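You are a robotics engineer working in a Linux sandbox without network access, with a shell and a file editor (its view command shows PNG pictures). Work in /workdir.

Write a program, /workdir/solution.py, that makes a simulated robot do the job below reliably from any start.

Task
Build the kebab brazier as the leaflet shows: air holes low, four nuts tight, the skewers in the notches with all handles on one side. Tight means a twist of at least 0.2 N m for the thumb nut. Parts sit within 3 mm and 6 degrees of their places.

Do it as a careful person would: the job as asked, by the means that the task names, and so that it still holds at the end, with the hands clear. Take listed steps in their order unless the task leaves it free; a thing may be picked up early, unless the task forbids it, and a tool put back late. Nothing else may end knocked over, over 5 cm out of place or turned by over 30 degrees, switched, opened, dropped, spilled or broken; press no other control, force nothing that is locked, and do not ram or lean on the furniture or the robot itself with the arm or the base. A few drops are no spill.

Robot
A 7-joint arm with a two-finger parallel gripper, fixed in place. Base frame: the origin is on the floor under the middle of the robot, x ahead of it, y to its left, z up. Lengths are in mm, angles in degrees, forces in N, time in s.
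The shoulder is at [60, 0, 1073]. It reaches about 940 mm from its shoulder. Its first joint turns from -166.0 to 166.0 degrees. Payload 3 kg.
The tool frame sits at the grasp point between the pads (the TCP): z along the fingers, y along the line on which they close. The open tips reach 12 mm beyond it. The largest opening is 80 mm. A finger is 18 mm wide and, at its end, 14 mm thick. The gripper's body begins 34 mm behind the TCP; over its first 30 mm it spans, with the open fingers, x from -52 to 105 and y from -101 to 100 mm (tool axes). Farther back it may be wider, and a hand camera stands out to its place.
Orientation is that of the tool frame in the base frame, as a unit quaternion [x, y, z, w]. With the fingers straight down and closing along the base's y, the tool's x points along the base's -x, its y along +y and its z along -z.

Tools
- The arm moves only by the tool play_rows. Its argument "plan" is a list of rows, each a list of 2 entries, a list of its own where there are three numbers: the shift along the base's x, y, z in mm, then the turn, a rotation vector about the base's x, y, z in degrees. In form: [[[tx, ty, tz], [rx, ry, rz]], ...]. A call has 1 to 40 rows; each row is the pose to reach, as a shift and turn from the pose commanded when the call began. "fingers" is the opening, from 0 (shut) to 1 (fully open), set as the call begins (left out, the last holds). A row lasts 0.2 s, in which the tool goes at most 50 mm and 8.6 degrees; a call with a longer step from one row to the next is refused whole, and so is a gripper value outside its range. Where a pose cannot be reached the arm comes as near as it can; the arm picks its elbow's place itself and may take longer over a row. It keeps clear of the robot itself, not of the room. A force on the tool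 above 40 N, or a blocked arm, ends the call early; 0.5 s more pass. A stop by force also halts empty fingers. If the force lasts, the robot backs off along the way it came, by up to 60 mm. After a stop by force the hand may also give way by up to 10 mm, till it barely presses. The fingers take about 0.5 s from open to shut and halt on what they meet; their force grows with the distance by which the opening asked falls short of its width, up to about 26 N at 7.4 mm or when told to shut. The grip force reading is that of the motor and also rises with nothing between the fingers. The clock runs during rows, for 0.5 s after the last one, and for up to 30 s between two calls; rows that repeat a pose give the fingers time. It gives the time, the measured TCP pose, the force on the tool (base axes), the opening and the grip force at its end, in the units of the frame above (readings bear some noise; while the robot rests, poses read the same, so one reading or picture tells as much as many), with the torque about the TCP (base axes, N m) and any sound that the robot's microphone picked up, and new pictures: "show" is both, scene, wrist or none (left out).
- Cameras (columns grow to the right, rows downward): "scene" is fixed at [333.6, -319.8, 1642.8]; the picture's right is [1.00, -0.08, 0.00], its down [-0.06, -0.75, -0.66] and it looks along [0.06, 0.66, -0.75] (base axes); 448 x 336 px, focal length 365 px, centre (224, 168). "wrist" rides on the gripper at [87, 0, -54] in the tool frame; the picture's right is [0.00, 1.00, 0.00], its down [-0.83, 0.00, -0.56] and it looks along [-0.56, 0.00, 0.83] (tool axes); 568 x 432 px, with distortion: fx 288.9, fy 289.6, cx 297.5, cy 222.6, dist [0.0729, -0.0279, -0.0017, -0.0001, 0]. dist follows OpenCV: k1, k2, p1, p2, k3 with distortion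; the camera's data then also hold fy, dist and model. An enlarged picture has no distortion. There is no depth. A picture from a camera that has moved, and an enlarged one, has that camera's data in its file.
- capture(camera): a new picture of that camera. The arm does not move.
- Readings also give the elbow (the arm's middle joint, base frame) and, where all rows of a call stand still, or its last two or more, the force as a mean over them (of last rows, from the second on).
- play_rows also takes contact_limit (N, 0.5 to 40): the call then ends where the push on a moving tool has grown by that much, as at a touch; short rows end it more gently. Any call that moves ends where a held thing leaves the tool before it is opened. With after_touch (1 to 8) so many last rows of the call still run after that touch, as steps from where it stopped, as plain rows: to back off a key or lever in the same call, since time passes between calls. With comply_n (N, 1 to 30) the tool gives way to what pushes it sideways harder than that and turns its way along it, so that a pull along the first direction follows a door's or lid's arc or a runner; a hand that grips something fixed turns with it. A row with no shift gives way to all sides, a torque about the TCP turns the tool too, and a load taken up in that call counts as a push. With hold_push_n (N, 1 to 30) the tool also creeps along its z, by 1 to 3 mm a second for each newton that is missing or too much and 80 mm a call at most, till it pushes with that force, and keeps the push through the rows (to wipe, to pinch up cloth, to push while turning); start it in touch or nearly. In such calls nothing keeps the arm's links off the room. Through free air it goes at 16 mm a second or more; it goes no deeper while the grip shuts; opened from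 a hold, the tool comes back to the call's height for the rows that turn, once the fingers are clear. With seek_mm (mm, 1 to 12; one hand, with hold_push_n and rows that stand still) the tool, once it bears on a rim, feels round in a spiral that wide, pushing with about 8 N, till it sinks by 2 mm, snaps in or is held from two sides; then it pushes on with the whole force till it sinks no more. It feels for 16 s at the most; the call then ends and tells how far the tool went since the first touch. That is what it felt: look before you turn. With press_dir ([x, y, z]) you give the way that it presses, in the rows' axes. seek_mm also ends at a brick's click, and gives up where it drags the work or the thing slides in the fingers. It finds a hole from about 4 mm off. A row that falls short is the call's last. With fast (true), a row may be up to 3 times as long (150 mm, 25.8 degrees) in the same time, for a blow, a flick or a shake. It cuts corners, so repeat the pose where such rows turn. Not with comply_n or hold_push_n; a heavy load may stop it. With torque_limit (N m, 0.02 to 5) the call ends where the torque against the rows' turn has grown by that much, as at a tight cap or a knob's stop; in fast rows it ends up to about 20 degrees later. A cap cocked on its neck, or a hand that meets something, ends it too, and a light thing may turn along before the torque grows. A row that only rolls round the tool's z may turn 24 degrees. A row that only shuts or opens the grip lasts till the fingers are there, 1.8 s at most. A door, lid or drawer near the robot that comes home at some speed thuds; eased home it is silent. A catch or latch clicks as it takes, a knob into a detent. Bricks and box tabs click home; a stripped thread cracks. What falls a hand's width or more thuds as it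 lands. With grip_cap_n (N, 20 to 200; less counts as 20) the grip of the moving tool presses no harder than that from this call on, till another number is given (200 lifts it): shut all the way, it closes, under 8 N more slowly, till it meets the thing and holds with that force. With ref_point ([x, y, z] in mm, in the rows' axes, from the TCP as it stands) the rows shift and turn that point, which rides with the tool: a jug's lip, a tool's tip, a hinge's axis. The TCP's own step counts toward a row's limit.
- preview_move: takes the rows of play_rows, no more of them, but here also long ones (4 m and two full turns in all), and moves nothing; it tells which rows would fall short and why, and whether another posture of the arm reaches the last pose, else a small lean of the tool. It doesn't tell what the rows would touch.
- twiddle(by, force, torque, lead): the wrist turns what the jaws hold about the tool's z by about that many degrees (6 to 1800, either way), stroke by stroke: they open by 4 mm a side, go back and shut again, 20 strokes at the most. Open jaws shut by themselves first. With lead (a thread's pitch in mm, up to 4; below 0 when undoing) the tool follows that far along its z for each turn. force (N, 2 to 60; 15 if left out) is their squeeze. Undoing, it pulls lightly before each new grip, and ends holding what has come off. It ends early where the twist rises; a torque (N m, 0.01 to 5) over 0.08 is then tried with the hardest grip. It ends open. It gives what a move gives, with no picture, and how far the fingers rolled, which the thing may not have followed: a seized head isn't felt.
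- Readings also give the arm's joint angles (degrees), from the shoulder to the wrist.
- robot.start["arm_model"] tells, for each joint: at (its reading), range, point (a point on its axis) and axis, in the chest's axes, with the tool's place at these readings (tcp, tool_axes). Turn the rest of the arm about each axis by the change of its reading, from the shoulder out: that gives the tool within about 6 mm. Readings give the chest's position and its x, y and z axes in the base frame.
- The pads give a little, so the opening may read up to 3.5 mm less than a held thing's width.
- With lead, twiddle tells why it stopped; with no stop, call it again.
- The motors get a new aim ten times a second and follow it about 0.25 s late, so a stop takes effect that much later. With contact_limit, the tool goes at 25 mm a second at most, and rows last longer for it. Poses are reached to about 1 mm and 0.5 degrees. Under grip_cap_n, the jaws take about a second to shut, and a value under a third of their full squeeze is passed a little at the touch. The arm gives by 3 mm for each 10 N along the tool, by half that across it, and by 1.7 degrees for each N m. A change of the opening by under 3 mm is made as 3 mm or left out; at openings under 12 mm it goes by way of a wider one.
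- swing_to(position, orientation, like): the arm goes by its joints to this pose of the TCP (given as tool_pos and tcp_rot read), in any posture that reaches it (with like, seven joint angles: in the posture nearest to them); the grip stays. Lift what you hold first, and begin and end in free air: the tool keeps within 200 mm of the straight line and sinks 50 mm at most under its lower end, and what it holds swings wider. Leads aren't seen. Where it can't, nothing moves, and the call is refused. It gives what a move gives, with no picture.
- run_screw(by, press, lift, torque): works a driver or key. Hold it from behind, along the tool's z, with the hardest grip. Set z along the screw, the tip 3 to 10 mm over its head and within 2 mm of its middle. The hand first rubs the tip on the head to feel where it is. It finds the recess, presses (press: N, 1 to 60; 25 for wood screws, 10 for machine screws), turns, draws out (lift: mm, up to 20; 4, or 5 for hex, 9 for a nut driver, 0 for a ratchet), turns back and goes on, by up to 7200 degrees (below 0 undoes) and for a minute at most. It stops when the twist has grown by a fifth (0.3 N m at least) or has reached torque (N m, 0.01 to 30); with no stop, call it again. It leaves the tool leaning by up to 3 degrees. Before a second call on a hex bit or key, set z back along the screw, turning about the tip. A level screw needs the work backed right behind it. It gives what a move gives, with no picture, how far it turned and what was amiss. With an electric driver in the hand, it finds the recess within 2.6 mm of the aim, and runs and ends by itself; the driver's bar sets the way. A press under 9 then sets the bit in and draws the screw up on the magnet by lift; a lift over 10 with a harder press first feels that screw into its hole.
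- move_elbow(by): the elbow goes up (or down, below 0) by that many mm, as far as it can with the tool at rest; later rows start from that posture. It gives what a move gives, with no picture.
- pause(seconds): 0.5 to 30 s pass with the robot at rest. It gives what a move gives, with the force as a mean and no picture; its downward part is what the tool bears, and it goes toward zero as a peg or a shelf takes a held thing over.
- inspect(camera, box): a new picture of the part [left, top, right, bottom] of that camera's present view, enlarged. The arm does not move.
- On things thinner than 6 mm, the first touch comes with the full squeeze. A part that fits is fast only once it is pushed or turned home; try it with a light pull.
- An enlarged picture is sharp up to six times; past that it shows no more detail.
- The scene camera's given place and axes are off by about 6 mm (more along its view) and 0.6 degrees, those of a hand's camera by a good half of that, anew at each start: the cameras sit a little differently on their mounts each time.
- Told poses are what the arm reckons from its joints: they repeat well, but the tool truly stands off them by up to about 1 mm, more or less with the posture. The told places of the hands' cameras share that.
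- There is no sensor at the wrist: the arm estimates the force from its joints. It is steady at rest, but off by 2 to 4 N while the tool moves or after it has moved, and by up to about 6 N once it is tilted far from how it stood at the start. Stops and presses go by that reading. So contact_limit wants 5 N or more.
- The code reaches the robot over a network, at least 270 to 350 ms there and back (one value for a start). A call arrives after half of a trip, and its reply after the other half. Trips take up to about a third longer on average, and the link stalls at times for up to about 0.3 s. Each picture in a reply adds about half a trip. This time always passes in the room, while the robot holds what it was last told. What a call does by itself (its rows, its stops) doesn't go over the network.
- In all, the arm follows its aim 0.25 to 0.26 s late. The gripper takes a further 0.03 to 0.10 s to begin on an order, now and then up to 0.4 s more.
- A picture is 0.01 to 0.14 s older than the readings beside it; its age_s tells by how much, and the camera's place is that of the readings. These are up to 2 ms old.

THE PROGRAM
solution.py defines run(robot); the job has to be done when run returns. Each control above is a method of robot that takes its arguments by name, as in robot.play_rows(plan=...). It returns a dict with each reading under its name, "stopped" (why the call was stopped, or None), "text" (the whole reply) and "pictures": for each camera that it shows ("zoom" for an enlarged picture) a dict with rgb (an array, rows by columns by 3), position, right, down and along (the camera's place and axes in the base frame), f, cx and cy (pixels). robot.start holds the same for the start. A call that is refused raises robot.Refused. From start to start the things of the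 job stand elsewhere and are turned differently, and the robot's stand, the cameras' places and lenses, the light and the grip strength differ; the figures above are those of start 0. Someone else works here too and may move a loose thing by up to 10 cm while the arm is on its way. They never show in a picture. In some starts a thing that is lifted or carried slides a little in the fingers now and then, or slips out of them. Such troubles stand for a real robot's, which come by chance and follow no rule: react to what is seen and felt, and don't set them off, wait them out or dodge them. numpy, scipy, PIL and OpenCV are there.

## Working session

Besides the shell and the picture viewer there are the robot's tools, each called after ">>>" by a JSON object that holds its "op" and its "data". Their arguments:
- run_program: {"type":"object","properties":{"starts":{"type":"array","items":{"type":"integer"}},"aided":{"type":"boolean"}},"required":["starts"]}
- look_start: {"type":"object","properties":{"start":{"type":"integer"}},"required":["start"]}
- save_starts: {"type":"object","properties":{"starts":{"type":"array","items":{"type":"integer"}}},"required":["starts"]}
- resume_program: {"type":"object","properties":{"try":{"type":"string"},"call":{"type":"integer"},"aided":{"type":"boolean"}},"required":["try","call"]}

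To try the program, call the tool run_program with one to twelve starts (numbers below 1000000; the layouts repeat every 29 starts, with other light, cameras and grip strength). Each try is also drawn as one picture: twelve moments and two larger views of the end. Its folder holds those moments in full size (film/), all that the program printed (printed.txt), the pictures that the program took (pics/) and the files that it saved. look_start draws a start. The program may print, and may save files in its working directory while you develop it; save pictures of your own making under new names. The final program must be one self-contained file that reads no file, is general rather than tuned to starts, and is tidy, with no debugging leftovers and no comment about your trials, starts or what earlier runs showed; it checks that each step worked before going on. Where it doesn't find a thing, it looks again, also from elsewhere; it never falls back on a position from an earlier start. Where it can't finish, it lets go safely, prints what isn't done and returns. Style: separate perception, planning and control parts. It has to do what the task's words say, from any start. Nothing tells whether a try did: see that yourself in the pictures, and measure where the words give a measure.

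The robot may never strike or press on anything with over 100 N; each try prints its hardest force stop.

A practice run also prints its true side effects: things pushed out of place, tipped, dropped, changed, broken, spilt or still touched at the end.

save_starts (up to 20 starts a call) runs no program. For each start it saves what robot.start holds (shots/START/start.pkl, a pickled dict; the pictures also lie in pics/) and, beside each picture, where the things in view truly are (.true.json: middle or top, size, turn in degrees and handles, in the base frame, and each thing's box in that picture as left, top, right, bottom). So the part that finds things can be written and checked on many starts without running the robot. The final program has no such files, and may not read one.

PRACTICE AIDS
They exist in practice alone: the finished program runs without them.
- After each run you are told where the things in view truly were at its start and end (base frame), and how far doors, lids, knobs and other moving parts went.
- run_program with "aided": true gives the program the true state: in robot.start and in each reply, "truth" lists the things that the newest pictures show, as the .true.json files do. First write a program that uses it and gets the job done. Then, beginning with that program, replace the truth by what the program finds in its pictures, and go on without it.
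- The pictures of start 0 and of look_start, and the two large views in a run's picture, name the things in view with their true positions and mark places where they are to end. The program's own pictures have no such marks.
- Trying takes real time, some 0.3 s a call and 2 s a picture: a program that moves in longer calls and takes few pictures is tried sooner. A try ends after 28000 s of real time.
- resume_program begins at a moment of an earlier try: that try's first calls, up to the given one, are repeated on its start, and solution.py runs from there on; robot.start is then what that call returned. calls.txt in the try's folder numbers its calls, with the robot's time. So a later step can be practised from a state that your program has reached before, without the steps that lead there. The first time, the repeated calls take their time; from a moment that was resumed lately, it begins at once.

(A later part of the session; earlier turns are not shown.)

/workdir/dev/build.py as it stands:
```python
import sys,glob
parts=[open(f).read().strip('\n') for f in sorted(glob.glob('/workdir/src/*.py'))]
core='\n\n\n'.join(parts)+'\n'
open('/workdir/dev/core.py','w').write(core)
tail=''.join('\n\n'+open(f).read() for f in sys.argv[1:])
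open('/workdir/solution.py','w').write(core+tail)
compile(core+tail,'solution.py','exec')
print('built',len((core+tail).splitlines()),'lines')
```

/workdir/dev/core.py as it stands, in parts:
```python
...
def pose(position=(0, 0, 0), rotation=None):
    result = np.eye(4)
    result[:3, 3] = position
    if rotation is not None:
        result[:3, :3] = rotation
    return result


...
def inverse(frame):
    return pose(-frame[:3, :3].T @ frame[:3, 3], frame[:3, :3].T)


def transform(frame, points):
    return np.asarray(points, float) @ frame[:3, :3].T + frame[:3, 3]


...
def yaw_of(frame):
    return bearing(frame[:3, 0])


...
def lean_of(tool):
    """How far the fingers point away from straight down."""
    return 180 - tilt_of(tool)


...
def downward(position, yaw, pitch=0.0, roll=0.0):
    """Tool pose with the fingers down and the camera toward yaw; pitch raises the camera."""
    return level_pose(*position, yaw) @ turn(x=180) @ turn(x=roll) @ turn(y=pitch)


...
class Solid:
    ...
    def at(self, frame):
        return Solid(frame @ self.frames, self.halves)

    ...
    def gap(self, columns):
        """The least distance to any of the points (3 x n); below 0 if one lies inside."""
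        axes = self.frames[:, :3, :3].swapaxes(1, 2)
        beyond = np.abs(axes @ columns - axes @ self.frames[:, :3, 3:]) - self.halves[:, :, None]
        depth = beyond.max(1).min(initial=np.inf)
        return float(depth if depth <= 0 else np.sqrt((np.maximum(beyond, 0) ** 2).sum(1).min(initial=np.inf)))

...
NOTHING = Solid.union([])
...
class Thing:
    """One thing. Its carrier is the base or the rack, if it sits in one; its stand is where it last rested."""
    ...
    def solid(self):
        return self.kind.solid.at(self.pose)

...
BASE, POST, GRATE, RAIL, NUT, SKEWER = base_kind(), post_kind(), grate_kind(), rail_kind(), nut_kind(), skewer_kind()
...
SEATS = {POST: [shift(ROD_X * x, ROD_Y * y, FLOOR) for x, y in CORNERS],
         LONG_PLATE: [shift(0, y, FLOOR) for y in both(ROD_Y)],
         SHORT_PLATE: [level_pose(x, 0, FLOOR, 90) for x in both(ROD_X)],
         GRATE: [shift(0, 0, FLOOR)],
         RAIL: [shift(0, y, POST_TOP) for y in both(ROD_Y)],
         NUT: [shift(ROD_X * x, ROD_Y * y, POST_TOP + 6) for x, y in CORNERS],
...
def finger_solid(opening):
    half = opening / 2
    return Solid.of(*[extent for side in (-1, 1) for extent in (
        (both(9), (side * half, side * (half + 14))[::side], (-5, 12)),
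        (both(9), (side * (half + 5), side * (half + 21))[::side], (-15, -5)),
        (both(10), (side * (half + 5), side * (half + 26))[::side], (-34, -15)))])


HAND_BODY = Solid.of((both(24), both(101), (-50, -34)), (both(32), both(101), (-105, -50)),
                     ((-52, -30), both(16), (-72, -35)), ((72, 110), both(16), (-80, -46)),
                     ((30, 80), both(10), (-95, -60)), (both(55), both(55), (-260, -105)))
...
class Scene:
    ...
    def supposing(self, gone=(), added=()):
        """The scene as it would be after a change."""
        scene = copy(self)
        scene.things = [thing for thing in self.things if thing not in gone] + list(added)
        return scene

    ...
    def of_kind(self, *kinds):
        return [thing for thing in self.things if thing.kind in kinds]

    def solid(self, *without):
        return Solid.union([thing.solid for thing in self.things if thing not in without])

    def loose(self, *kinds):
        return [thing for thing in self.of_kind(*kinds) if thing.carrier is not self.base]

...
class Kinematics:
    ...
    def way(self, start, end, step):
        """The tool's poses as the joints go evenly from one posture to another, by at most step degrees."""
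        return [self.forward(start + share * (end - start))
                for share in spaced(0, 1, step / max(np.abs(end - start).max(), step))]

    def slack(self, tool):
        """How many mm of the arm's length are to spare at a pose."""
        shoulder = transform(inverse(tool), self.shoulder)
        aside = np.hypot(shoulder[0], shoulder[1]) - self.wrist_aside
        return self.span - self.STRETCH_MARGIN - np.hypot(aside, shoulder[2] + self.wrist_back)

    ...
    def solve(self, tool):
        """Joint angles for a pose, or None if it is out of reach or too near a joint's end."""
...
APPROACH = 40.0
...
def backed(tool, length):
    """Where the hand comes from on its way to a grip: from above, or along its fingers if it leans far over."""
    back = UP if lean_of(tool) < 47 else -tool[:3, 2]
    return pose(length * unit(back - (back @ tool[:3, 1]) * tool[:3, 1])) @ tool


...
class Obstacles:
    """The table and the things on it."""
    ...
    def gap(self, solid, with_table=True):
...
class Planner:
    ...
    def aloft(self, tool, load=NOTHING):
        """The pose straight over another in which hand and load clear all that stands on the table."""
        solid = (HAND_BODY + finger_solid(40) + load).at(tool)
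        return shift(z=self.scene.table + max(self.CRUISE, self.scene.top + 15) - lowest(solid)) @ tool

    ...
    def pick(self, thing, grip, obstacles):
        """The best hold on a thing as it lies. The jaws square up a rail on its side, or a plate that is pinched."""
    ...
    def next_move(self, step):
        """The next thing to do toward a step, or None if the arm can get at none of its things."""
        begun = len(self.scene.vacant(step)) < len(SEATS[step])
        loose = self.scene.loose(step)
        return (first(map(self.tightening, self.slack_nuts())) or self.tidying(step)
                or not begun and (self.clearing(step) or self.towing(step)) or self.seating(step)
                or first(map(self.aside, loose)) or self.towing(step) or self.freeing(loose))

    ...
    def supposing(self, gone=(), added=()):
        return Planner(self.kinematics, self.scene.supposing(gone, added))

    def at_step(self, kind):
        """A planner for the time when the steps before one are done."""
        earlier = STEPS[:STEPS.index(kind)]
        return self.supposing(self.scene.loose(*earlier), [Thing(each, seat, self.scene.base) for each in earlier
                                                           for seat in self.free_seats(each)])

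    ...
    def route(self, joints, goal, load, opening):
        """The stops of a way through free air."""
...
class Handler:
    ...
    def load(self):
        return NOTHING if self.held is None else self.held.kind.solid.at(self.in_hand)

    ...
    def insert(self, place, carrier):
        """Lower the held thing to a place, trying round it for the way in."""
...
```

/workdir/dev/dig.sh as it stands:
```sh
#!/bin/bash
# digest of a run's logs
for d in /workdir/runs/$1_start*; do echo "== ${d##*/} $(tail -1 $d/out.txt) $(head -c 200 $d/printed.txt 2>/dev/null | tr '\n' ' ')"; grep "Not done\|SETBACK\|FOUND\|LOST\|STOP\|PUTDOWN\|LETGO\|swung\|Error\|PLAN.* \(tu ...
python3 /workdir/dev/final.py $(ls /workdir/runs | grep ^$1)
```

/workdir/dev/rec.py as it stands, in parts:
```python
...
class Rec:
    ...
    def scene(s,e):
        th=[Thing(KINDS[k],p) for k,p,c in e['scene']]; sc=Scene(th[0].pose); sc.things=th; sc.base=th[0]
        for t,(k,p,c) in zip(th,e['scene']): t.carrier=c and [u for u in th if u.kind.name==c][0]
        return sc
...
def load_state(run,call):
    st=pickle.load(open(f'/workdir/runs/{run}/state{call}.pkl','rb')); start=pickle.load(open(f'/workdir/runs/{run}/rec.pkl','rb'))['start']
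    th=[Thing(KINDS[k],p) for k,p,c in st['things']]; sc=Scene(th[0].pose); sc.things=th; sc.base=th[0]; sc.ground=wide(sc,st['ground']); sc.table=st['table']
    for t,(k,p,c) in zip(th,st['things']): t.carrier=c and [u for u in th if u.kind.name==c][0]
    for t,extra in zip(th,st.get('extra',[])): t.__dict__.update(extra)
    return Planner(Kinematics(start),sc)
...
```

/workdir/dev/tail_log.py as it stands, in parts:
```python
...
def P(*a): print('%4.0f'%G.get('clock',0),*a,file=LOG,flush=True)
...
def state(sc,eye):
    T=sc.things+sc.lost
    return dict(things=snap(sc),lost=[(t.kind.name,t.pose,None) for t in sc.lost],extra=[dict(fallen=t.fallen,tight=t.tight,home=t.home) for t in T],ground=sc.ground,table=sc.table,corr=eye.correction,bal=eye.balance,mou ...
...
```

View /workdir/runs/059_start225/film.png

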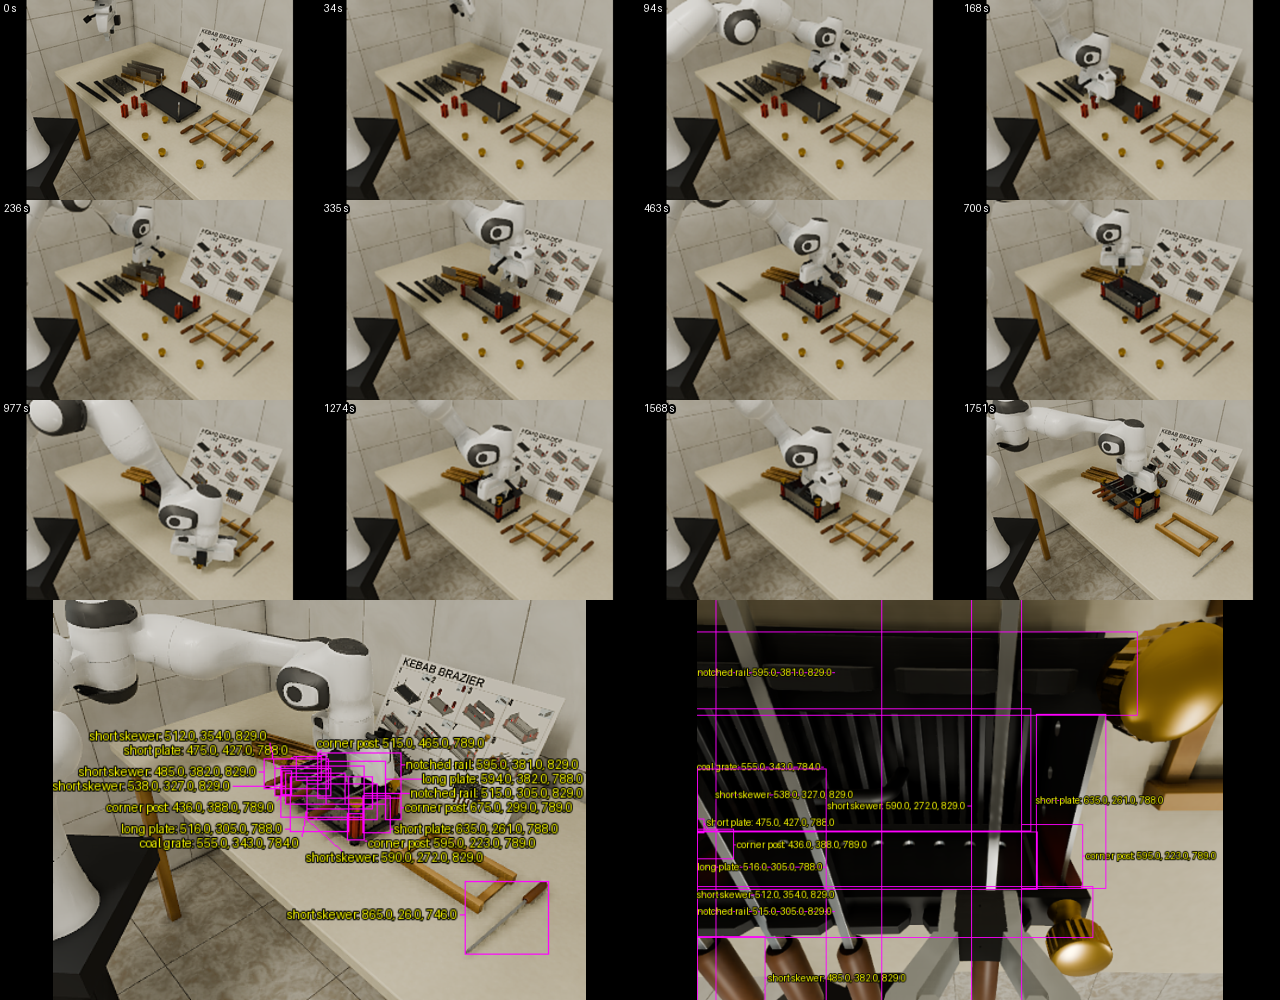

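```bash
cd /workdir && cat > tmp/w8.py <<'E'
import sys,time; sys.path.insert(0,'/workdir/dev')
from rec import *
pl0=load_state('056_start22',0); sc=pl0.scene; Bi=inverse(sc.base.pose); k=pl0.kinematics
far=max(sc.loose(SKEWER),key=lambda t:transform(Bi,t.centre)[0])
seats=[sc.base.pose@s for s in SEATS[SKEWER]]
rng=np.random.default_rng(0); P0=far.pose.copy()
for trial in range(8):
    far.pose=pose(np.r_[rng.normal(0,1.5,2),0]*(trial>0))@P0; far.failed_grips=[]
    pl=pl0.at_step(SKEWER).supposing([t for t in sc.loose(SKEWER) if t is not far],[Thing(SKEWER,seats[i],sc.base) for i in (0,1,2,4)])
    for it in range(3):
        p=pl.next_move(SKEWER)
        if p is None: print('none'); break
        here=pl.aloft(downward(transform(seats[4],(24,0,14.5)),yaw_of(seats[4])+0))
        res=[]
        for yaw in (0,180):
            here=pl.aloft(downward(transform(seats[4],(24,0,14.5)),yaw_of(seats[4])+yaw)); j=k.solve(here)
            goal=pl.aloft(backed(p.pick.tool,APPROACH),SKEWER.solid.at(inverse(p.grip.tool)))
            try: r=len(pl.route(j,goal,NOTHING,0))
            except NoWay: r='NOWAY'
            res.append((yaw,r))
        print(trial,p.action,'w%d x%d'%(p.grip.width,p.grip.tool[0,3]),'lean %.0f cost %.0f'%(lean_of(p.pick.tool),p.cost),'slack %.1f'%k.slack(goal),k.solve(goal) is not None and k.solve(goal).round(),res)
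        far.failed_grips.append(p.grip)
E
python3 tmp/w8.py
```

```text
0 tighten w26 x0 lean 0 cost 0 slack 114.3 [  26.   34.   -0.   94.    0.   52. -109.] [(0, 1), (180, 1)]
0 tighten w26 x0 lean 0 cost 0 slack 114.3 [  26.   34.   -0.   94.    0.   52. -109.] [(0, 1), (180, 1)]
0 tighten w26 x0 lean 0 cost 0 slack 114.3 [  26.   34.   -0.   94.    0.   52. -109.] [(0, 1), (180, 1)]
1 tighten w26 x0 lean 0 cost 0 slack 114.3 [  26.   34.   -0.   94.    0.   52. -109.] [(0, 1), (180, 1)]
1 tighten w26 x0 lean 0 cost 0 slack 114.3 [  26.   34.   -0.   94.    0.   52. -109.] [(0, 1), (180, 1)]
1 tighten w26 x0 lean 0 cost 0 slack 114.3 [  26.   34.   -0.   94.    0.   52. -109.] [(0, 1), (180, 1)]
2 tighten w26 x0 lean 0 cost 0 slack 114.3 [  26.   34.   -0.   94.    0.   52. -109.] [(0, 1), (180, 1)]
2 tighten w26 x0 lean 0 cost 0 slack 114.3 [  26.   34.   -0.   94.    0.   52. -109.] [(0, 1), (180, 1)]
2 tighten w26 x0 lean 0 cost 0 slack 114.3 [  26.   34.   -0.   94.    0.   52. -109.] [(0, 1), (180, 1)]
3 tighten w26 x0 lean 0 cost 0 slack 114.3 [  26.   34.   -0.   94.    0.   52. -109.] [(0, 1), (180, 1)]
3 tighten w26 x0 lean 0 cost 0 slack 114.3 [  26.   34.   -0.   94.    0.   52. -109.] [(0, 1), (180, 1)]
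3 tighten w26 x0 lean 0 cost 0 slack 114.3 [  26.   34.   -0.   94.    0.   52. -109.] [(0, 1), (180, 1)]
4 tighten w26 x0 lean 0 cost 0 slack 114.3 [  26.   34.   -0.   94.    0.   52. -109.] [(0, 1), (180, 1)]
4 tighten w26 x0 lean 0 cost 0 slack 114.3 [  26.   34.   -0.   94.    0.   52. -109.] [(0, 1), (180, 1)]
4 tighten w26 x0 lean 0 cost 0 slack 114.3 [  26.   34.   -0.   94.    0.   52. -109.] [(0, 1), (180, 1)]
5 tighten w26 x0 lean 0 cost 0 slack 114.3 [  26.   34.   -0.   94.    0.   52. -109.] [(0, 1), (180, 1)]
5 tighten w26 x0 lean 0 cost 0 slack 114.3 [  26.   34.   -0.   94.    0.   52. -109.] [(0, 1), (180, 1)]
5 tighten w26 x0 lean 0 cost 0 slack 114.3 [  26.   34.   -0.   94.    0.   52. -109.] [(0, 1), (180, 1)]
6 tighten w26 x0 lean 0 cost 0 slack 114.3 [  26.   34.   -0.   94.    0.   52. -109.] [(0, 1), (180, 1)]
6 tighten w26 x0 lean 0 cost 0 slack 114.3 [  26.   34.   -0.   94.    0.   52. -109.] [(0, 1), (180, 1)]
6 tighten w26 x0 lean 0 cost 0 slack 114.3 [  26.   34.   -0.   94.    0.   52. -109.] [(0, 1), (180, 1)]
7 tighten w26 x0 lean 0 cost 0 slack 114.3 [  26.   34.   -0.   94.    0.   52. -109.] [(0, 1), (180, 1)]
7 tighten w26 x0 lean 0 cost 0 slack 114.3 [  26.   34.   -0.   94.    0.   52. -109.] [(0, 1), (180, 1)]
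7 tighten w26 x0 lean 0 cost 0 slack 114.3 [  26.   34.   -0.   94.    0.   52. -109.] [(0, 1), (180, 1)]
```

```bash
cd /workdir && sed -i 's/p=pl.next_move(SKEWER)/[setattr(n,"tight",True) for n in pl.scene.of_kind(NUT)]; p=pl.next_move(SKEWER)/' tmp/w8.py && python3 tmp/w8.py
```

```text
0 seat w5 x5 lean 8 cost 26 slack 23.5 [  1.  57.   0.  59.   6.  59. -46.] [(0, 1), (180, 1)]
0 seat w5 x5 lean 15 cost 26 slack 40.4 [ -0.  53.  -0.  67.  13.  50. -51.] [(0, 1), (180, 1)]
0 seat w5 x5 lean 23 cost 27 slack 57.7 [ -1.  50.  -0.  74.  24.  42. -60.] [(0, 1), (180, 1)]
1 seat w5 x5 lean 15 cost 26 slack 39.5 [ -0.  53.  -0.  67.  13.  50. -51.] [(0, 1), (180, 1)]
1 seat w5 x5 lean 8 cost 26 slack 22.5 [  1.  57.   0.  58.   6.  59. -46.] [(0, 1), (180, 1)]
1 seat w5 x5 lean 23 cost 27 slack 56.8 [ -1.  50.  -0.  74.  24.  42. -60.] [(0, 1), (180, 1)]
2 seat w5 x5 lean 8 cost 25 slack 24.3 [  1.  57.   0.  59.   6.  59. -46.] [(0, 1), (180, 1)]
2 seat w5 x5 lean 15 cost 26 slack 41.2 [ -0.  53.  -0.  68.  13.  50. -51.] [(0, 1), (180, 1)]
2 seat w5 x5 lean 23 cost 27 slack 58.6 [ -0.  50.  -0.  74.  24.  41. -60.] [(0, 1), (180, 1)]
3 seat w5 x5 lean 15 cost 26 slack 38.5 [ -0.  53.  -0.  66.  13.  50. -51.] [(0, 1), (180, 1)]
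3 seat w5 x5 lean 8 cost 26 slack 21.5 [  1.  57.   0.  57.   6.  59. -46.] [(0, 1), (180, 1)]
3 seat w5 x5 lean 23 cost 27 slack 55.8 [ -0.  51.  -0.  73.  24.  42. -60.] [(0, 1), (180, 1)]
4 seat w5 x5 lean 8 cost 25 slack 24.5 [  0.  56.   0.  59.   6.  59. -46.] [(0, 1), (180, 1)]
4 seat w5 x5 lean 15 cost 26 slack 41.4 [ -0.  53.  -0.  68.  13.  50. -51.] [(0, 1), (180, 1)]
4 seat w5 x5 lean 23 cost 27 slack 58.7 [ -1.  50.  -0.  74.  24.  41. -60.] [(0, 1), (180, 1)]
5 seat w5 x5 lean 8 cost 25 slack 24.4 [  1.  57.   0.  59.   6.  59. -46.] [(0, 1), (180, 1)]
5 seat w5 x5 lean 15 cost 26 slack 41.4 [ -0.  53.  -0.  68.  13.  50. -51.] [(0, 1), (180, 1)]
5 seat w5 x5 lean 23 cost 27 slack 58.7 [ -0.  50.  -0.  74.  24.  41. -60.] [(0, 1), (180, 1)]
6 seat w5 x5 lean 8 cost 25 slack 26.9 [  1.  56.  -0.  61.   6.  58. -46.] [(0, 1), (180, 1)]
6 seat w5 x5 lean 15 cost 26 slack 43.9 [ -0.  52.  -0.  69.  14.  49. -51.] [(0, 1), (180, 1)]
6 seat w5 x5 lean 23 cost 27 slack 61.2 [ -1.  49.  -0.  75.  24.  41. -60.] [(0, 1), (180, 1)]
7 seat w5 x5 lean 8 cost 25 slack 25.3 [  0.  56.   0.  60.   6.  58. -46.] [(0, 1), (180, 1)]
7 seat w5 x5 lean 15 cost 26 slack 42.3 [ -0.  52.  -0.  68.  14.  49. -51.] [(0, 1), (180, 1)]
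7 seat w5 x5 lean 23 cost 27 slack 59.6 [ -1.  50.  -0.  75.  24.  41. -60.] [(0, 1), (180, 1)]
```

```bash
cd /workdir && cat > tmp/w9.py <<'E'
import sys,time,json; sys.path.insert(0,'/workdir/dev')
from rec import *
pl0=load_state('056_start22',0); sc=pl0.scene; Bi=inverse(sc.base.pose); k=pl0.kinematics
print(k.limits.T)
st=pickle.load(open('/workdir/runs/056_start22/state0.pkl','rb'))
c=json.load(open('/workdir/runs/059_start225/pics/608_wrist.json'))
cam=pose(c['position'],Rotation.from_matrix(np.array([c['right'],c['down'],c['along']]).T).as_matrix()); here=cam@inverse(st['mount'])
print(transform(Bi,here[:3,3]),yaw_of(Bi@here),lean_of(here),k.solve(here))
far=max(sc.loose(SKEWER),key=lambda t:transform(Bi,t.centre)[0])
seats=[sc.base.pose@s for s in SEATS[SKEWER]]
pl=pl0.at_step(SKEWER).supposing([t for t in sc.loose(SKEWER) if t is not far],[Thing(SKEWER,seats[i],sc.base) for i in (0,1,2,4)])
[setattr(n,"tight",True) for n in pl.scene.of_kind(NUT)]; p=pl.next_move(SKEWER)
goal=pl.aloft(backed(p.pick.tool,APPROACH),SKEWER.solid.at(inverse(p.grip.tool)))
j=k.solve(here); ob=Obstacles(pl.scene); hand=HAND_BODY+finger_solid(0)
print([round(ob.gap(hand.at(t))) for t in k.way(j,k.solve(goal),5)])
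print(len(pl.route(j,goal,NOTHING,0)))
E
python3 tmp/w9.py
```

```text
[[-164.  -99. -164.    6. -164.  -33. -209.]
 [ 164.   99.  164.  174.  164.  179.  119.]]
[ 67.9  -22.64 124.1 ] 89.45482018518463 4.672535689224446 [  27.86   24.1     0.    120.3     2.21   31.08 -198.41]
[15, 15, 15, 15, 15, 15, 15, 15, 15, 15, 15, 15, 15, 15, 15, 15, 15, 15, 15, 15, 15, 15, 15, 15, 15, 15, 15, 15, 15, 15, 15, 15]
1
```

```bash
cd /workdir && cat >> dev/tail_log.py <<'E'
_route=Planner.route
def _logged_route(pl,joints,goal,load,opening):
    try: return _route(pl,joints,goal,load,opening)
    except NoWay:
        P('  NOWAY #%d'%G['n'],joints,pl.kinematics.solve(goal),goal[:3,3],'slack %.1f'%pl.kinematics.slack(goal))
        pickle.dump(dict(state(pl.scene,G['eye']),joints=joints,goal=goal,load=(load.frames,load.halves),opening=opening),open('state9%d.pkl'%G['n'],'wb')); raise
Planner.route=_logged_route
E
python3 dev/build.py dev/tail_log.py
```

```text
built 2997 lines
```

>>> {"op": "run_program", "data": {"starts": [225,226], "aided": true}}

```text
start 225: the program ran to its end; ended at 1774 s after 616 calls; force stops 0; side effects: none; picture: runs/060_start225/film.png
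truly, at the start (base frame, mm): corner post middle [368.0, 243.0, 771.0], turned -116.0 degrees; corner post middle [451.0, 257.0, 771.0], turned -151.0 degrees; corner post middle [629.0, 456.0, 771.0], turned 146.0 degrees; corner post middle [402.0, 309.0, 771.0], turned 140.0 degrees; long plate middle [404.0, 599.0, 775.0], turned -28.0 degrees; short plate middle [328.0, 592.0, 775.0], turned -28.0 degrees; notched rail middle [156.0, 437.0, 749.0], turned -41.0 degrees; long plate middle [424.0, 636.0, 775.0], turned -28.0 degrees; short plate middle [441.0, 532.0, 775.0], turned -28.0 degrees; notched rail middle [237.0, 442.0, 749.0], turned -48.0 degrees; coal grate middle [289.0, 502.0, 766.0], turned -46.0 degrees; short skewer middle [696.0, 225.0, 746.0], turned -45.0 degrees; short skewer middle [740.0, 148.0, 764.0], turned -54.0 degrees; short skewer middle [865.0, 26.0, 746.0], turned 134.0 degrees; short skewer middle [820.0, 129.0, 764.0], turned 144.0 degrees; short skewer middle [838.0, 79.0, 764.0], turned -45.0 degrees
truly, at the end (base frame, mm): corner post middle [437.0, 388.0, 789.0], turned -46.0 degrees; corner post middle [600.0, 225.0, 789.0], turned -135.0 degrees; corner post middle [677.0, 302.0, 789.0], turned 136.0 degrees; corner post middle [514.0, 466.0, 789.0], turned 135.0 degrees; long plate middle [518.0, 306.0, 788.0], turned -45.0 degrees; short plate middle [476.0, 427.0, 788.0], turned -135.0 degrees; notched rail middle [518.0, 306.0, 829.0], turned -45.0 degrees; long plate middle [596.0, 384.0, 788.0], turned -45.0 degrees; short plate middle [639.0, 264.0, 788.0], turned 45.0 degrees; notched rail middle [595.0, 384.0, 829.0], turned -45.0 degrees; coal grate middle [557.0, 345.0, 784.0], turned -45.0 degrees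; short skewer middle [594.0, 276.0, 829.0], turned -44.0 degrees; short skewer middle [487.0, 382.0, 829.0], turned -45.0 degrees; short skewer middle [563.0, 298.0, 829.0], turned -44.0 degrees; short skewer middle [540.0, 328.0, 829.0], turned -45.0 degrees; short skewer middle [513.0, 356.0, 829.0], turned -45.0 degrees

start 226: the program ran to its end; ended at 1689 s after 596 calls; force stops 0; side effects: none; picture: runs/060_start226/film.png
truly, at the start (base frame, mm): corner post middle [471.0, 201.0, 771.0], turned -179.0 degrees; corner post middle [400.0, 282.0, 771.0], turned -105.0 degrees; corner post middle [616.0, 522.0, 771.0], turned -152.0 degrees; corner post middle [541.0, 219.0, 771.0], turned -151.0 degrees; long plate middle [430.0, 686.0, 775.0], turned -39.0 degrees; short plate middle [354.0, 694.0, 775.0], turned -39.0 degrees; notched rail middle [174.0, 474.0, 749.0], turned -49.0 degrees; long plate middle [457.0, 719.0, 775.0], turned -39.0 degrees; short plate middle [453.0, 613.0, 775.0], turned -39.0 degrees; notched rail middle [184.0, 561.0, 749.0], turned -45.0 degrees; coal grate middle [273.0, 588.0, 766.0], turned -41.0 degrees; short skewer middle [417.0, 351.0, 746.0], turned -144.0 degrees; short skewer middle [661.0, 72.0, 746.0], turned 48.0 degrees; short skewer middle [815.0, 231.0, 764.0], turned 125.0 degrees; short skewer middle [878.0, 91.0, 746.0], turned 122.0 degrees; short skewer middle [814.0, 173.0, 764.0], turned -55.0 degrees
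truly, at the end (base frame, mm): corner post middle [599.0, 295.0, 789.0], turned 45.0 degrees; corner post middle [436.0, 459.0, 789.0], turned -45.0 degrees; corner post middle [514.0, 536.0, 789.0], turned 44.0 degrees; corner post middle [677.0, 373.0, 789.0], turned 135.0 degrees; long plate middle [518.0, 378.0, 788.0], turned -45.0 degrees; short plate middle [475.0, 497.0, 788.0], turned 45.0 degrees; notched rail middle [596.0, 454.0, 829.0], turned -45.0 degrees; long plate middle [596.0, 454.0, 788.0], turned -45.0 degrees; short plate middle [639.0, 334.0, 788.0], turned 45.0 degrees; notched rail middle [518.0, 377.0, 829.0], turned -45.0 degrees; coal grate middle [557.0, 416.0, 784.0], turned -45.0 degrees; short skewer middle [484.0, 452.0, 829.0], turned -46.0 degrees; short skewer middle [567.0, 373.0, 829.0], turned -46.0 degrees; short skewer middle [539.0, 399.0, 829.0], turned -45.0 degrees; short skewer middle [511.0, 425.0, 829.0], turned -46.0 degrees; short skewer middle [594.0, 345.0, 829.0], turned -45.0 degrees
```

```bash
cd /workdir && cp tmp/solution_final2.py solution.py; bash dev/dig.sh 060 | cut -c1-200; grep NOWAY runs/060*/out.txt; tail -62 runs/060_start225/out.txt | grep -v "chk" | cut -c1-160
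```

```text
== 060_start225 1774 END cpu 71 
 482 SETBACK #262 the rail is not where it was [array([-349., -219.,    9.])]
 506   FOUND rail [-259. -249.    9.] tilt 0 None ERR [0.1 0.3 0.1] yaw -0.0 tilt 0/0
1703   FOUND skewer [ 76. -24.  89.] tilt 0 base ERR [-1.  -1.8  0.1] yaw -1.0 tilt 0/0
== 060_start226 1689 END cpu 65 
1481   FOUND skewer [ 38. -24.  89.] tilt 0 base ERR [-1.1 -1.6 -0.2] yaw 0.8 tilt 0/0
1481   FOUND skewer [ -52. -144.    6.] tilt 2 None ERR [ 0.3 -0.8 -0.2] yaw 0.6 tilt 2/15
1594   FOUND skewer [-76. -24.  89.] tilt 0 base ERR [ 1.8  0.2 -0.2] yaw 0.7 tilt 0/0
1664   FOUND skewer [-38. -24.  89.] tilt 0 base ERR [ 1.4  0.1 -0.2] yaw 0.8 tilt 0/0
060 225 lo 0.4 0.2 | sh 0.5 0.8 | gr 0.2,-0.2 | ra 0.4 0.9 | sk -0.9,1.2 0.5,0.4 -0.3,-5.1 0.2,-0.2 -0.7,0.5
060 226 lo 1.2 0.8 | sh 0.5 1.4 | gr 0.2,0.5 | ra 0.8 0.5 | sk -0.9,-1.8 -0.3,1.3 -0.5,-0.2 -0.7,-1.7 0.6,0.6
1568   see #502 skewer 134/140 [ 0.7 -0.1  0.  -0.2] ERR [-0.4  0.3  0.1] yaw -0.2 tilt 0/0
1568 PLAN #502 seat skewer [386.  11.  24.] -> [-38. -24.  89.] w16 x-70 p0 r0>p0 r0 t0 cost 4 open 26.0 25.0
1574   see #505 skewer 127/137 [-0.4 -0.   0.   0.1] ERR [-0.7  0.3  0.6] yaw -0.1 tilt 0/0
1576   see #507 skewer 140/161 [-0.2 -0.1  0.   0. ] ERR [-0.8  0.1  0.6] yaw -0.1 tilt 0/0
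1582   grasped 14.8
1594   base #515 172/228 [-0.3  0.2 -0. ]
1599   lower 6 gap 0.3 F [-1.4  0.1  1.1] o 14.8 stopped in row 7: the force on
1603   inspect ERR [ 25.8 -26.5   0.1] yaw -0.0 tilt 0/0
1603   see #521 skewer 127/140 [-0.1 -0.1  0.   0. ] ERR [-0.2 -0.7  0.1] yaw 0.0 tilt 0/0
1603 PLAN #521 seat skewer [339.  32.  24.] -> [  0. -24.  89.] w16 x-70 p-13 r0>p-13 r0 t0 cost 9 open 26.0 25.0
1609   see #524 skewer 100/103 [-1.   0.5  0.  -0.3] ERR [0.2 0.  0.6] yaw -0.6 tilt 0/0
1611   see #526 skewer 154/154 [0.7 0.2 0.  0.1] ERR [-0.1 -0.6  0.6] yaw -0.5 tilt 0/0
1617   grasped 14.8
1630   base #534 10/31 [-0.7 -0.6  0.1]
1636   lower 6 gap 0.6 F [-1.1 -1.2 -0.1] o 14.7 stopped in row 7: the force on
1640   inspect ERR [ 26.8 -27.8   0.1] yaw -0.0 tilt 0/0
1640   see #540 skewer 136/142 [-1.1 -0.5  0.   0.1] ERR [-0.7 -1.   0.1] yaw 0.1 tilt 0/0
1640 PLAN #540 seat skewer [183.  13.   6.] -> [ 76. -24.  89.] w16 x-105 p-19 r0>p-21 r0 t0 cost 20 open 36.0 29.0
1646   see #543 skewer 104/109 [-0.5 -0.6  0.  -0.3] ERR [-0.4 -0.7  0.1] yaw 0.0 tilt 2/2
1648   see #545 skewer 66/96 [-0.6 -0.1 -0.   0. ] ERR [-0.7 -1.1  0.1] yaw 0.1 tilt 2/2
1654   grasped 14.7
1662   base #553 137/188 [-0.2  0.3 -0. ]
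1668   lower 6 gap -0.9 F [-1.   0.3  3.7] o 14.7 
1671   ROLLFLAT ERR [ -1.2  -1.3 -54.9] yaw -0.0 tilt 0/0
1677   lower 6 gap 0.6 F [ 0.1  1.  -0.2] o 0.0 stopped in row 4: the force on
1678   rub [-3.5  3.5  0. ] [ 2.  -1.5  6.5] z 104.1 None
1680   flat True gap0 103.6
1680   inspect ERR [ -1.2  -1.3 -54.9] yaw -0.0 tilt 0/0
1680   see #564 skewer 135/149 [2.7 0.5 0.  0.6] ERR [ 0.3 -0.   0.1] yaw -0.4 tilt 0/0
1703 REVIEW #577 skewer
1703   base #577 549/843 [-0.2 -0.5 -0. ]
1703   seek skewer 464/571
1703   FOUND skewer [ 76. -24.  89.] tilt 0 base ERR [-1.  -1.8  0.1] yaw -1.0 tilt 0/0
1703 PLAN #577 seat skewer [443.  -8.   6.] -> [ 38. -24.  89.] w5 x5 p-8 r0>p-6 r0 t0 cost 26 open 25.0 18.0
1711   see #580 skewer 119/140 [ 0.3  0.9  0.  -0. ] ERR [-0.7 -0.6  0.1] yaw -0.7 tilt 2/15
1714   see #582 skewer 189/199 [ 2.1  0.2 -0.   0. ] ERR [-2.1 -2.2  0.1] yaw -0.7 tilt 2/15
1720   grasped 4.0
1736   base #592 103/134 [ 0.2 -0.3 -0. ]
1742   lower 6 gap 0.2 F [-1.3  0.2  1.1] o 4.0 stopped in row 7: the force on
1746   ROLLFLAT ERR [-28.7  24.1   0.1] yaw -1.0 tilt 0/0
1750   lower 6 gap 0.7 F [-1.  -0.4  1.5] o 0.0 stopped in row 4: the force on
1752   rub [-3.5  3.5  0. ] [ 0.4 -2.2  6.4] z 104.0 None
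1754   flat True gap0 103.6
1754   inspect ERR [-28.7  24.1   0.1] yaw -1.0 tilt 0/0
1754   see #603 skewer 124/141 [2.  0.2 0.  0.7] ERR [3.6 3.6 0.1] yaw -0.4 tilt 0/0
1774   base #616 613/958 [-0.2 -0.  -0. ]
1774   see #616 nut 82/111 [ 0.  -0.1  0.   0. ] 
1774   see #616 nut 82/109 [0.3 0.2 0.  0. ] 
1774   see #616 nut 82/99 [-0.2 -0.2  0.   0. ] 
1774   see #616 nut 77/113 [0.1 0.1 0.  0. ] 
1774   see #616 skewer 437/565 [ 1.2 -0.6  0.  -0.2] ERR [-0.3  0.3  0.1] yaw -0.3 tilt 0/0
1774   see #616 skewer 423/567 [ 0.5 -0.4  0.   0.1] ERR [-0.3 -0.5  0.1] yaw 0.0 tilt 0/0
1774   see #616 skewer 458/565 [-0.2 -0.6  0.   0.2] ERR [-0.6 -0.5  0.1] yaw 0.1 tilt 0/0
1774   see #616 skewer 442/538 [1.8 0.4 0.  0.6] ERR [-0.3 -0.1  0.1] yaw -0.4 tilt 0/0
1774   see #616 skewer 484/571 [-2.8  0.5  0.   0.7] ERR [-0.3  0.6  0.1] yaw -0.4 tilt 0/0
1774 END cpu 71
```

```bash
cd /workdir && cat > tmp/w10.py <<'E'
import sys,time,json,glob; sys.path.insert(0,'/workdir/dev')
from rec import *
st=pickle.load(open('/workdir/runs/060_start225/state577.pkl','rb')); B=st['things'][0][1]; Bi=inverse(B); k=load_state('060_start225',577).kinematics
def tool(f):
    c=json.load(open(f)); cam=pose(c['position'],Rotation.from_matrix(np.array([c['right'],c['down'],c['along']]).T).as_matrix()); return cam@inverse(st['mount'])
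for n in (579,586,588,596,608):
    try: h=tool(f'/workdir/runs/059_start225/pics/{n}_wrist.json'); print(n,transform(Bi,h[:3,3]),round(yaw_of(Bi@h)),round(lean_of(h),1),k.solve(h))
    except FileNotFoundError: pass
R=Rec('060_start225')
for n in (543,545,553,564,603): h=R.shots[n]['tool']; print(n,transform(Bi,h[:3,3]),round(yaw_of(Bi@h)),round(lean_of(h),1),k.solve(h))
E
python3 tmp/w10.py; sed -n 535,550p runs/059_start225/calls.txt | tr '\n' ';'; echo; sed -n 549,564p runs/060_start225/calls.txt | tr '\n' ';'; sed -n '/^def fit_pose/,/^def /p' src/30_camera.py
```

```text
586 [182.65 -91.69 153.73] 91 29.9 [ 18.15  16.84  -0.   130.36  67.08  14.3   89.35]
588 [182.53 -90.45  58.61] 90 30.0 [ 19.22  31.01  -0.   122.04  92.34  12.4   64.79]
596 [  72.92 -132.94  151.71] 89 32.1 [ 30.78   8.23   0.   141.56  99.15   7.08  69.4 ]
608 [ 67.54 -23.42 124.06] 89 4.6 [  27.88   23.9     0.    120.64    2.13   30.98 -198.16]
543 [183.82 -90.64 153.31] -90 19.1 [ 15.89  16.78  -0.   130.42  30.83  18.54 -57.65]
545 [183.96 -91.35  58.11] -90 19.0 [ 18.51  30.42  -0.   125.47  50.74  11.06 -75.36]
553 [  76.37 -128.47  151.81] -90 20.7 [ 27.72   7.16  -0.   146.44  42.04   8.86 -57.97]
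564 [ 71.69   0.01 143.21] -90 0.2 [ 28.23  26.38   0.   111.42   0.19  42.31 -16.8 ]
603 [ 33.22  -1.43 144.41] 90 0.2 [  31.67   24.56    0.    114.3     0.14   41.02 -193.44]
535 1725.6 s play_rows;536 1727.5 s play_rows;537 1730.0 s play_rows;538 1731.2 s play_rows;539 1731.6 s capture;540 1733.3 s play_rows;541 1734.6 s play_rows;542 1737.1 s play_rows;543 1739.0 s play_rows;544 1740.6 s play_rows;545 1743.6 s play_rows;546 1745.0 s play_rows;547 1746.9 s play_rows;548 1748.8 s play_rows;549 1750.1 s play_rows;550 1750.5 s capture;
549 1655.9 s play_rows;550 1657.9 s play_rows;551 1660.4 s play_rows;552 1661.6 s play_rows;553 1662.0 s capture;554 1663.7 s play_rows;555 1665.0 s play_rows;556 1667.5 s play_rows;557 1669.4 s play_rows;558 1671.0 s play_rows;559 1673.3 s play_rows;560 1674.7 s play_rows;561 1676.6 s play_rows;562 1678.5 s play_rows;563 1680.0 s play_rows;564 1680.3 s capture;def fit_pose(views, features, guess, spread, search, pivot=np.eye(4), others=NOTHING):
    """Refine a thing's pose from its outlines.

    spread is the expected error of the guess along and about the axes of pivot (a frame on the
    thing), 0 where it is exact. search is how far off, in mm, the outline may lie at first.
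    """
    spread = np.asarray(spread, float)
    free = spread > 0

    def moved(values):
        step = np.zeros(6)
        step[free] = values
        return guess @ pivot @ nudge(step) @ inverse(pivot)

    def errors(values):
        frame = moved(values)
        return np.concatenate([edge_errors(view, camera @ frame, edges)
                               for view, camera, (edges, _) in zip(views, cameras, matches)])

    cameras = [inverse(view.pose) for view in views]
    grains = [view.pixel_size(transform(guess, pivot[:3, 3])) for view in views]
    finest = min(grains, default=1.0)
    values = np.zeros(free.sum())
    for reach in np.geomspace(max(search / finest, 3.0), 2.5, 2 + int(np.log2(1 + search / finest))):
        matches = [match_outline(view, features, moved(values), max(reach * finest / grain, 2.5), others)
                   for view, grain in zip(views, grains)]
        tried = sum(count for _, count in matches)
        if sum(len(edges.points) for edges, _ in matches) < 6:
            return Fit(guess, 0, tried)
        values = robust_solve(errors, values, spread[free], max(0.55 * reach, 0.8))
    return Fit(moved(values), int(np.sum(np.abs(errors(values)) < max(1.2, 0.7 / finest))), tried)
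```

```bash
cd /workdir; ls; wc -l src/*.py; cmp solution.py tmp/solution_final2.py && echo same
```

```text
dev
pics
runs
shots
solution.py
src
start0
tmp
    25 src/00_head.py
   191 src/10_geometry.py
    85 src/15_colours.py
   212 src/20_parts.py
   219 src/30_camera.py
    91 src/35_search.py
    74 src/40_calibration.py
   222 src/45_scene.py
   125 src/47_tracking.py
   230 src/48_fallen.py
    83 src/50_kinematics.py
    76 src/55_grips.py
   533 src/60_planner.py
   129 src/70_arm.py
    79 src/75_survey.py
   358 src/80_handler.py
   124 src/90_builder.py
  2856 total
same
```

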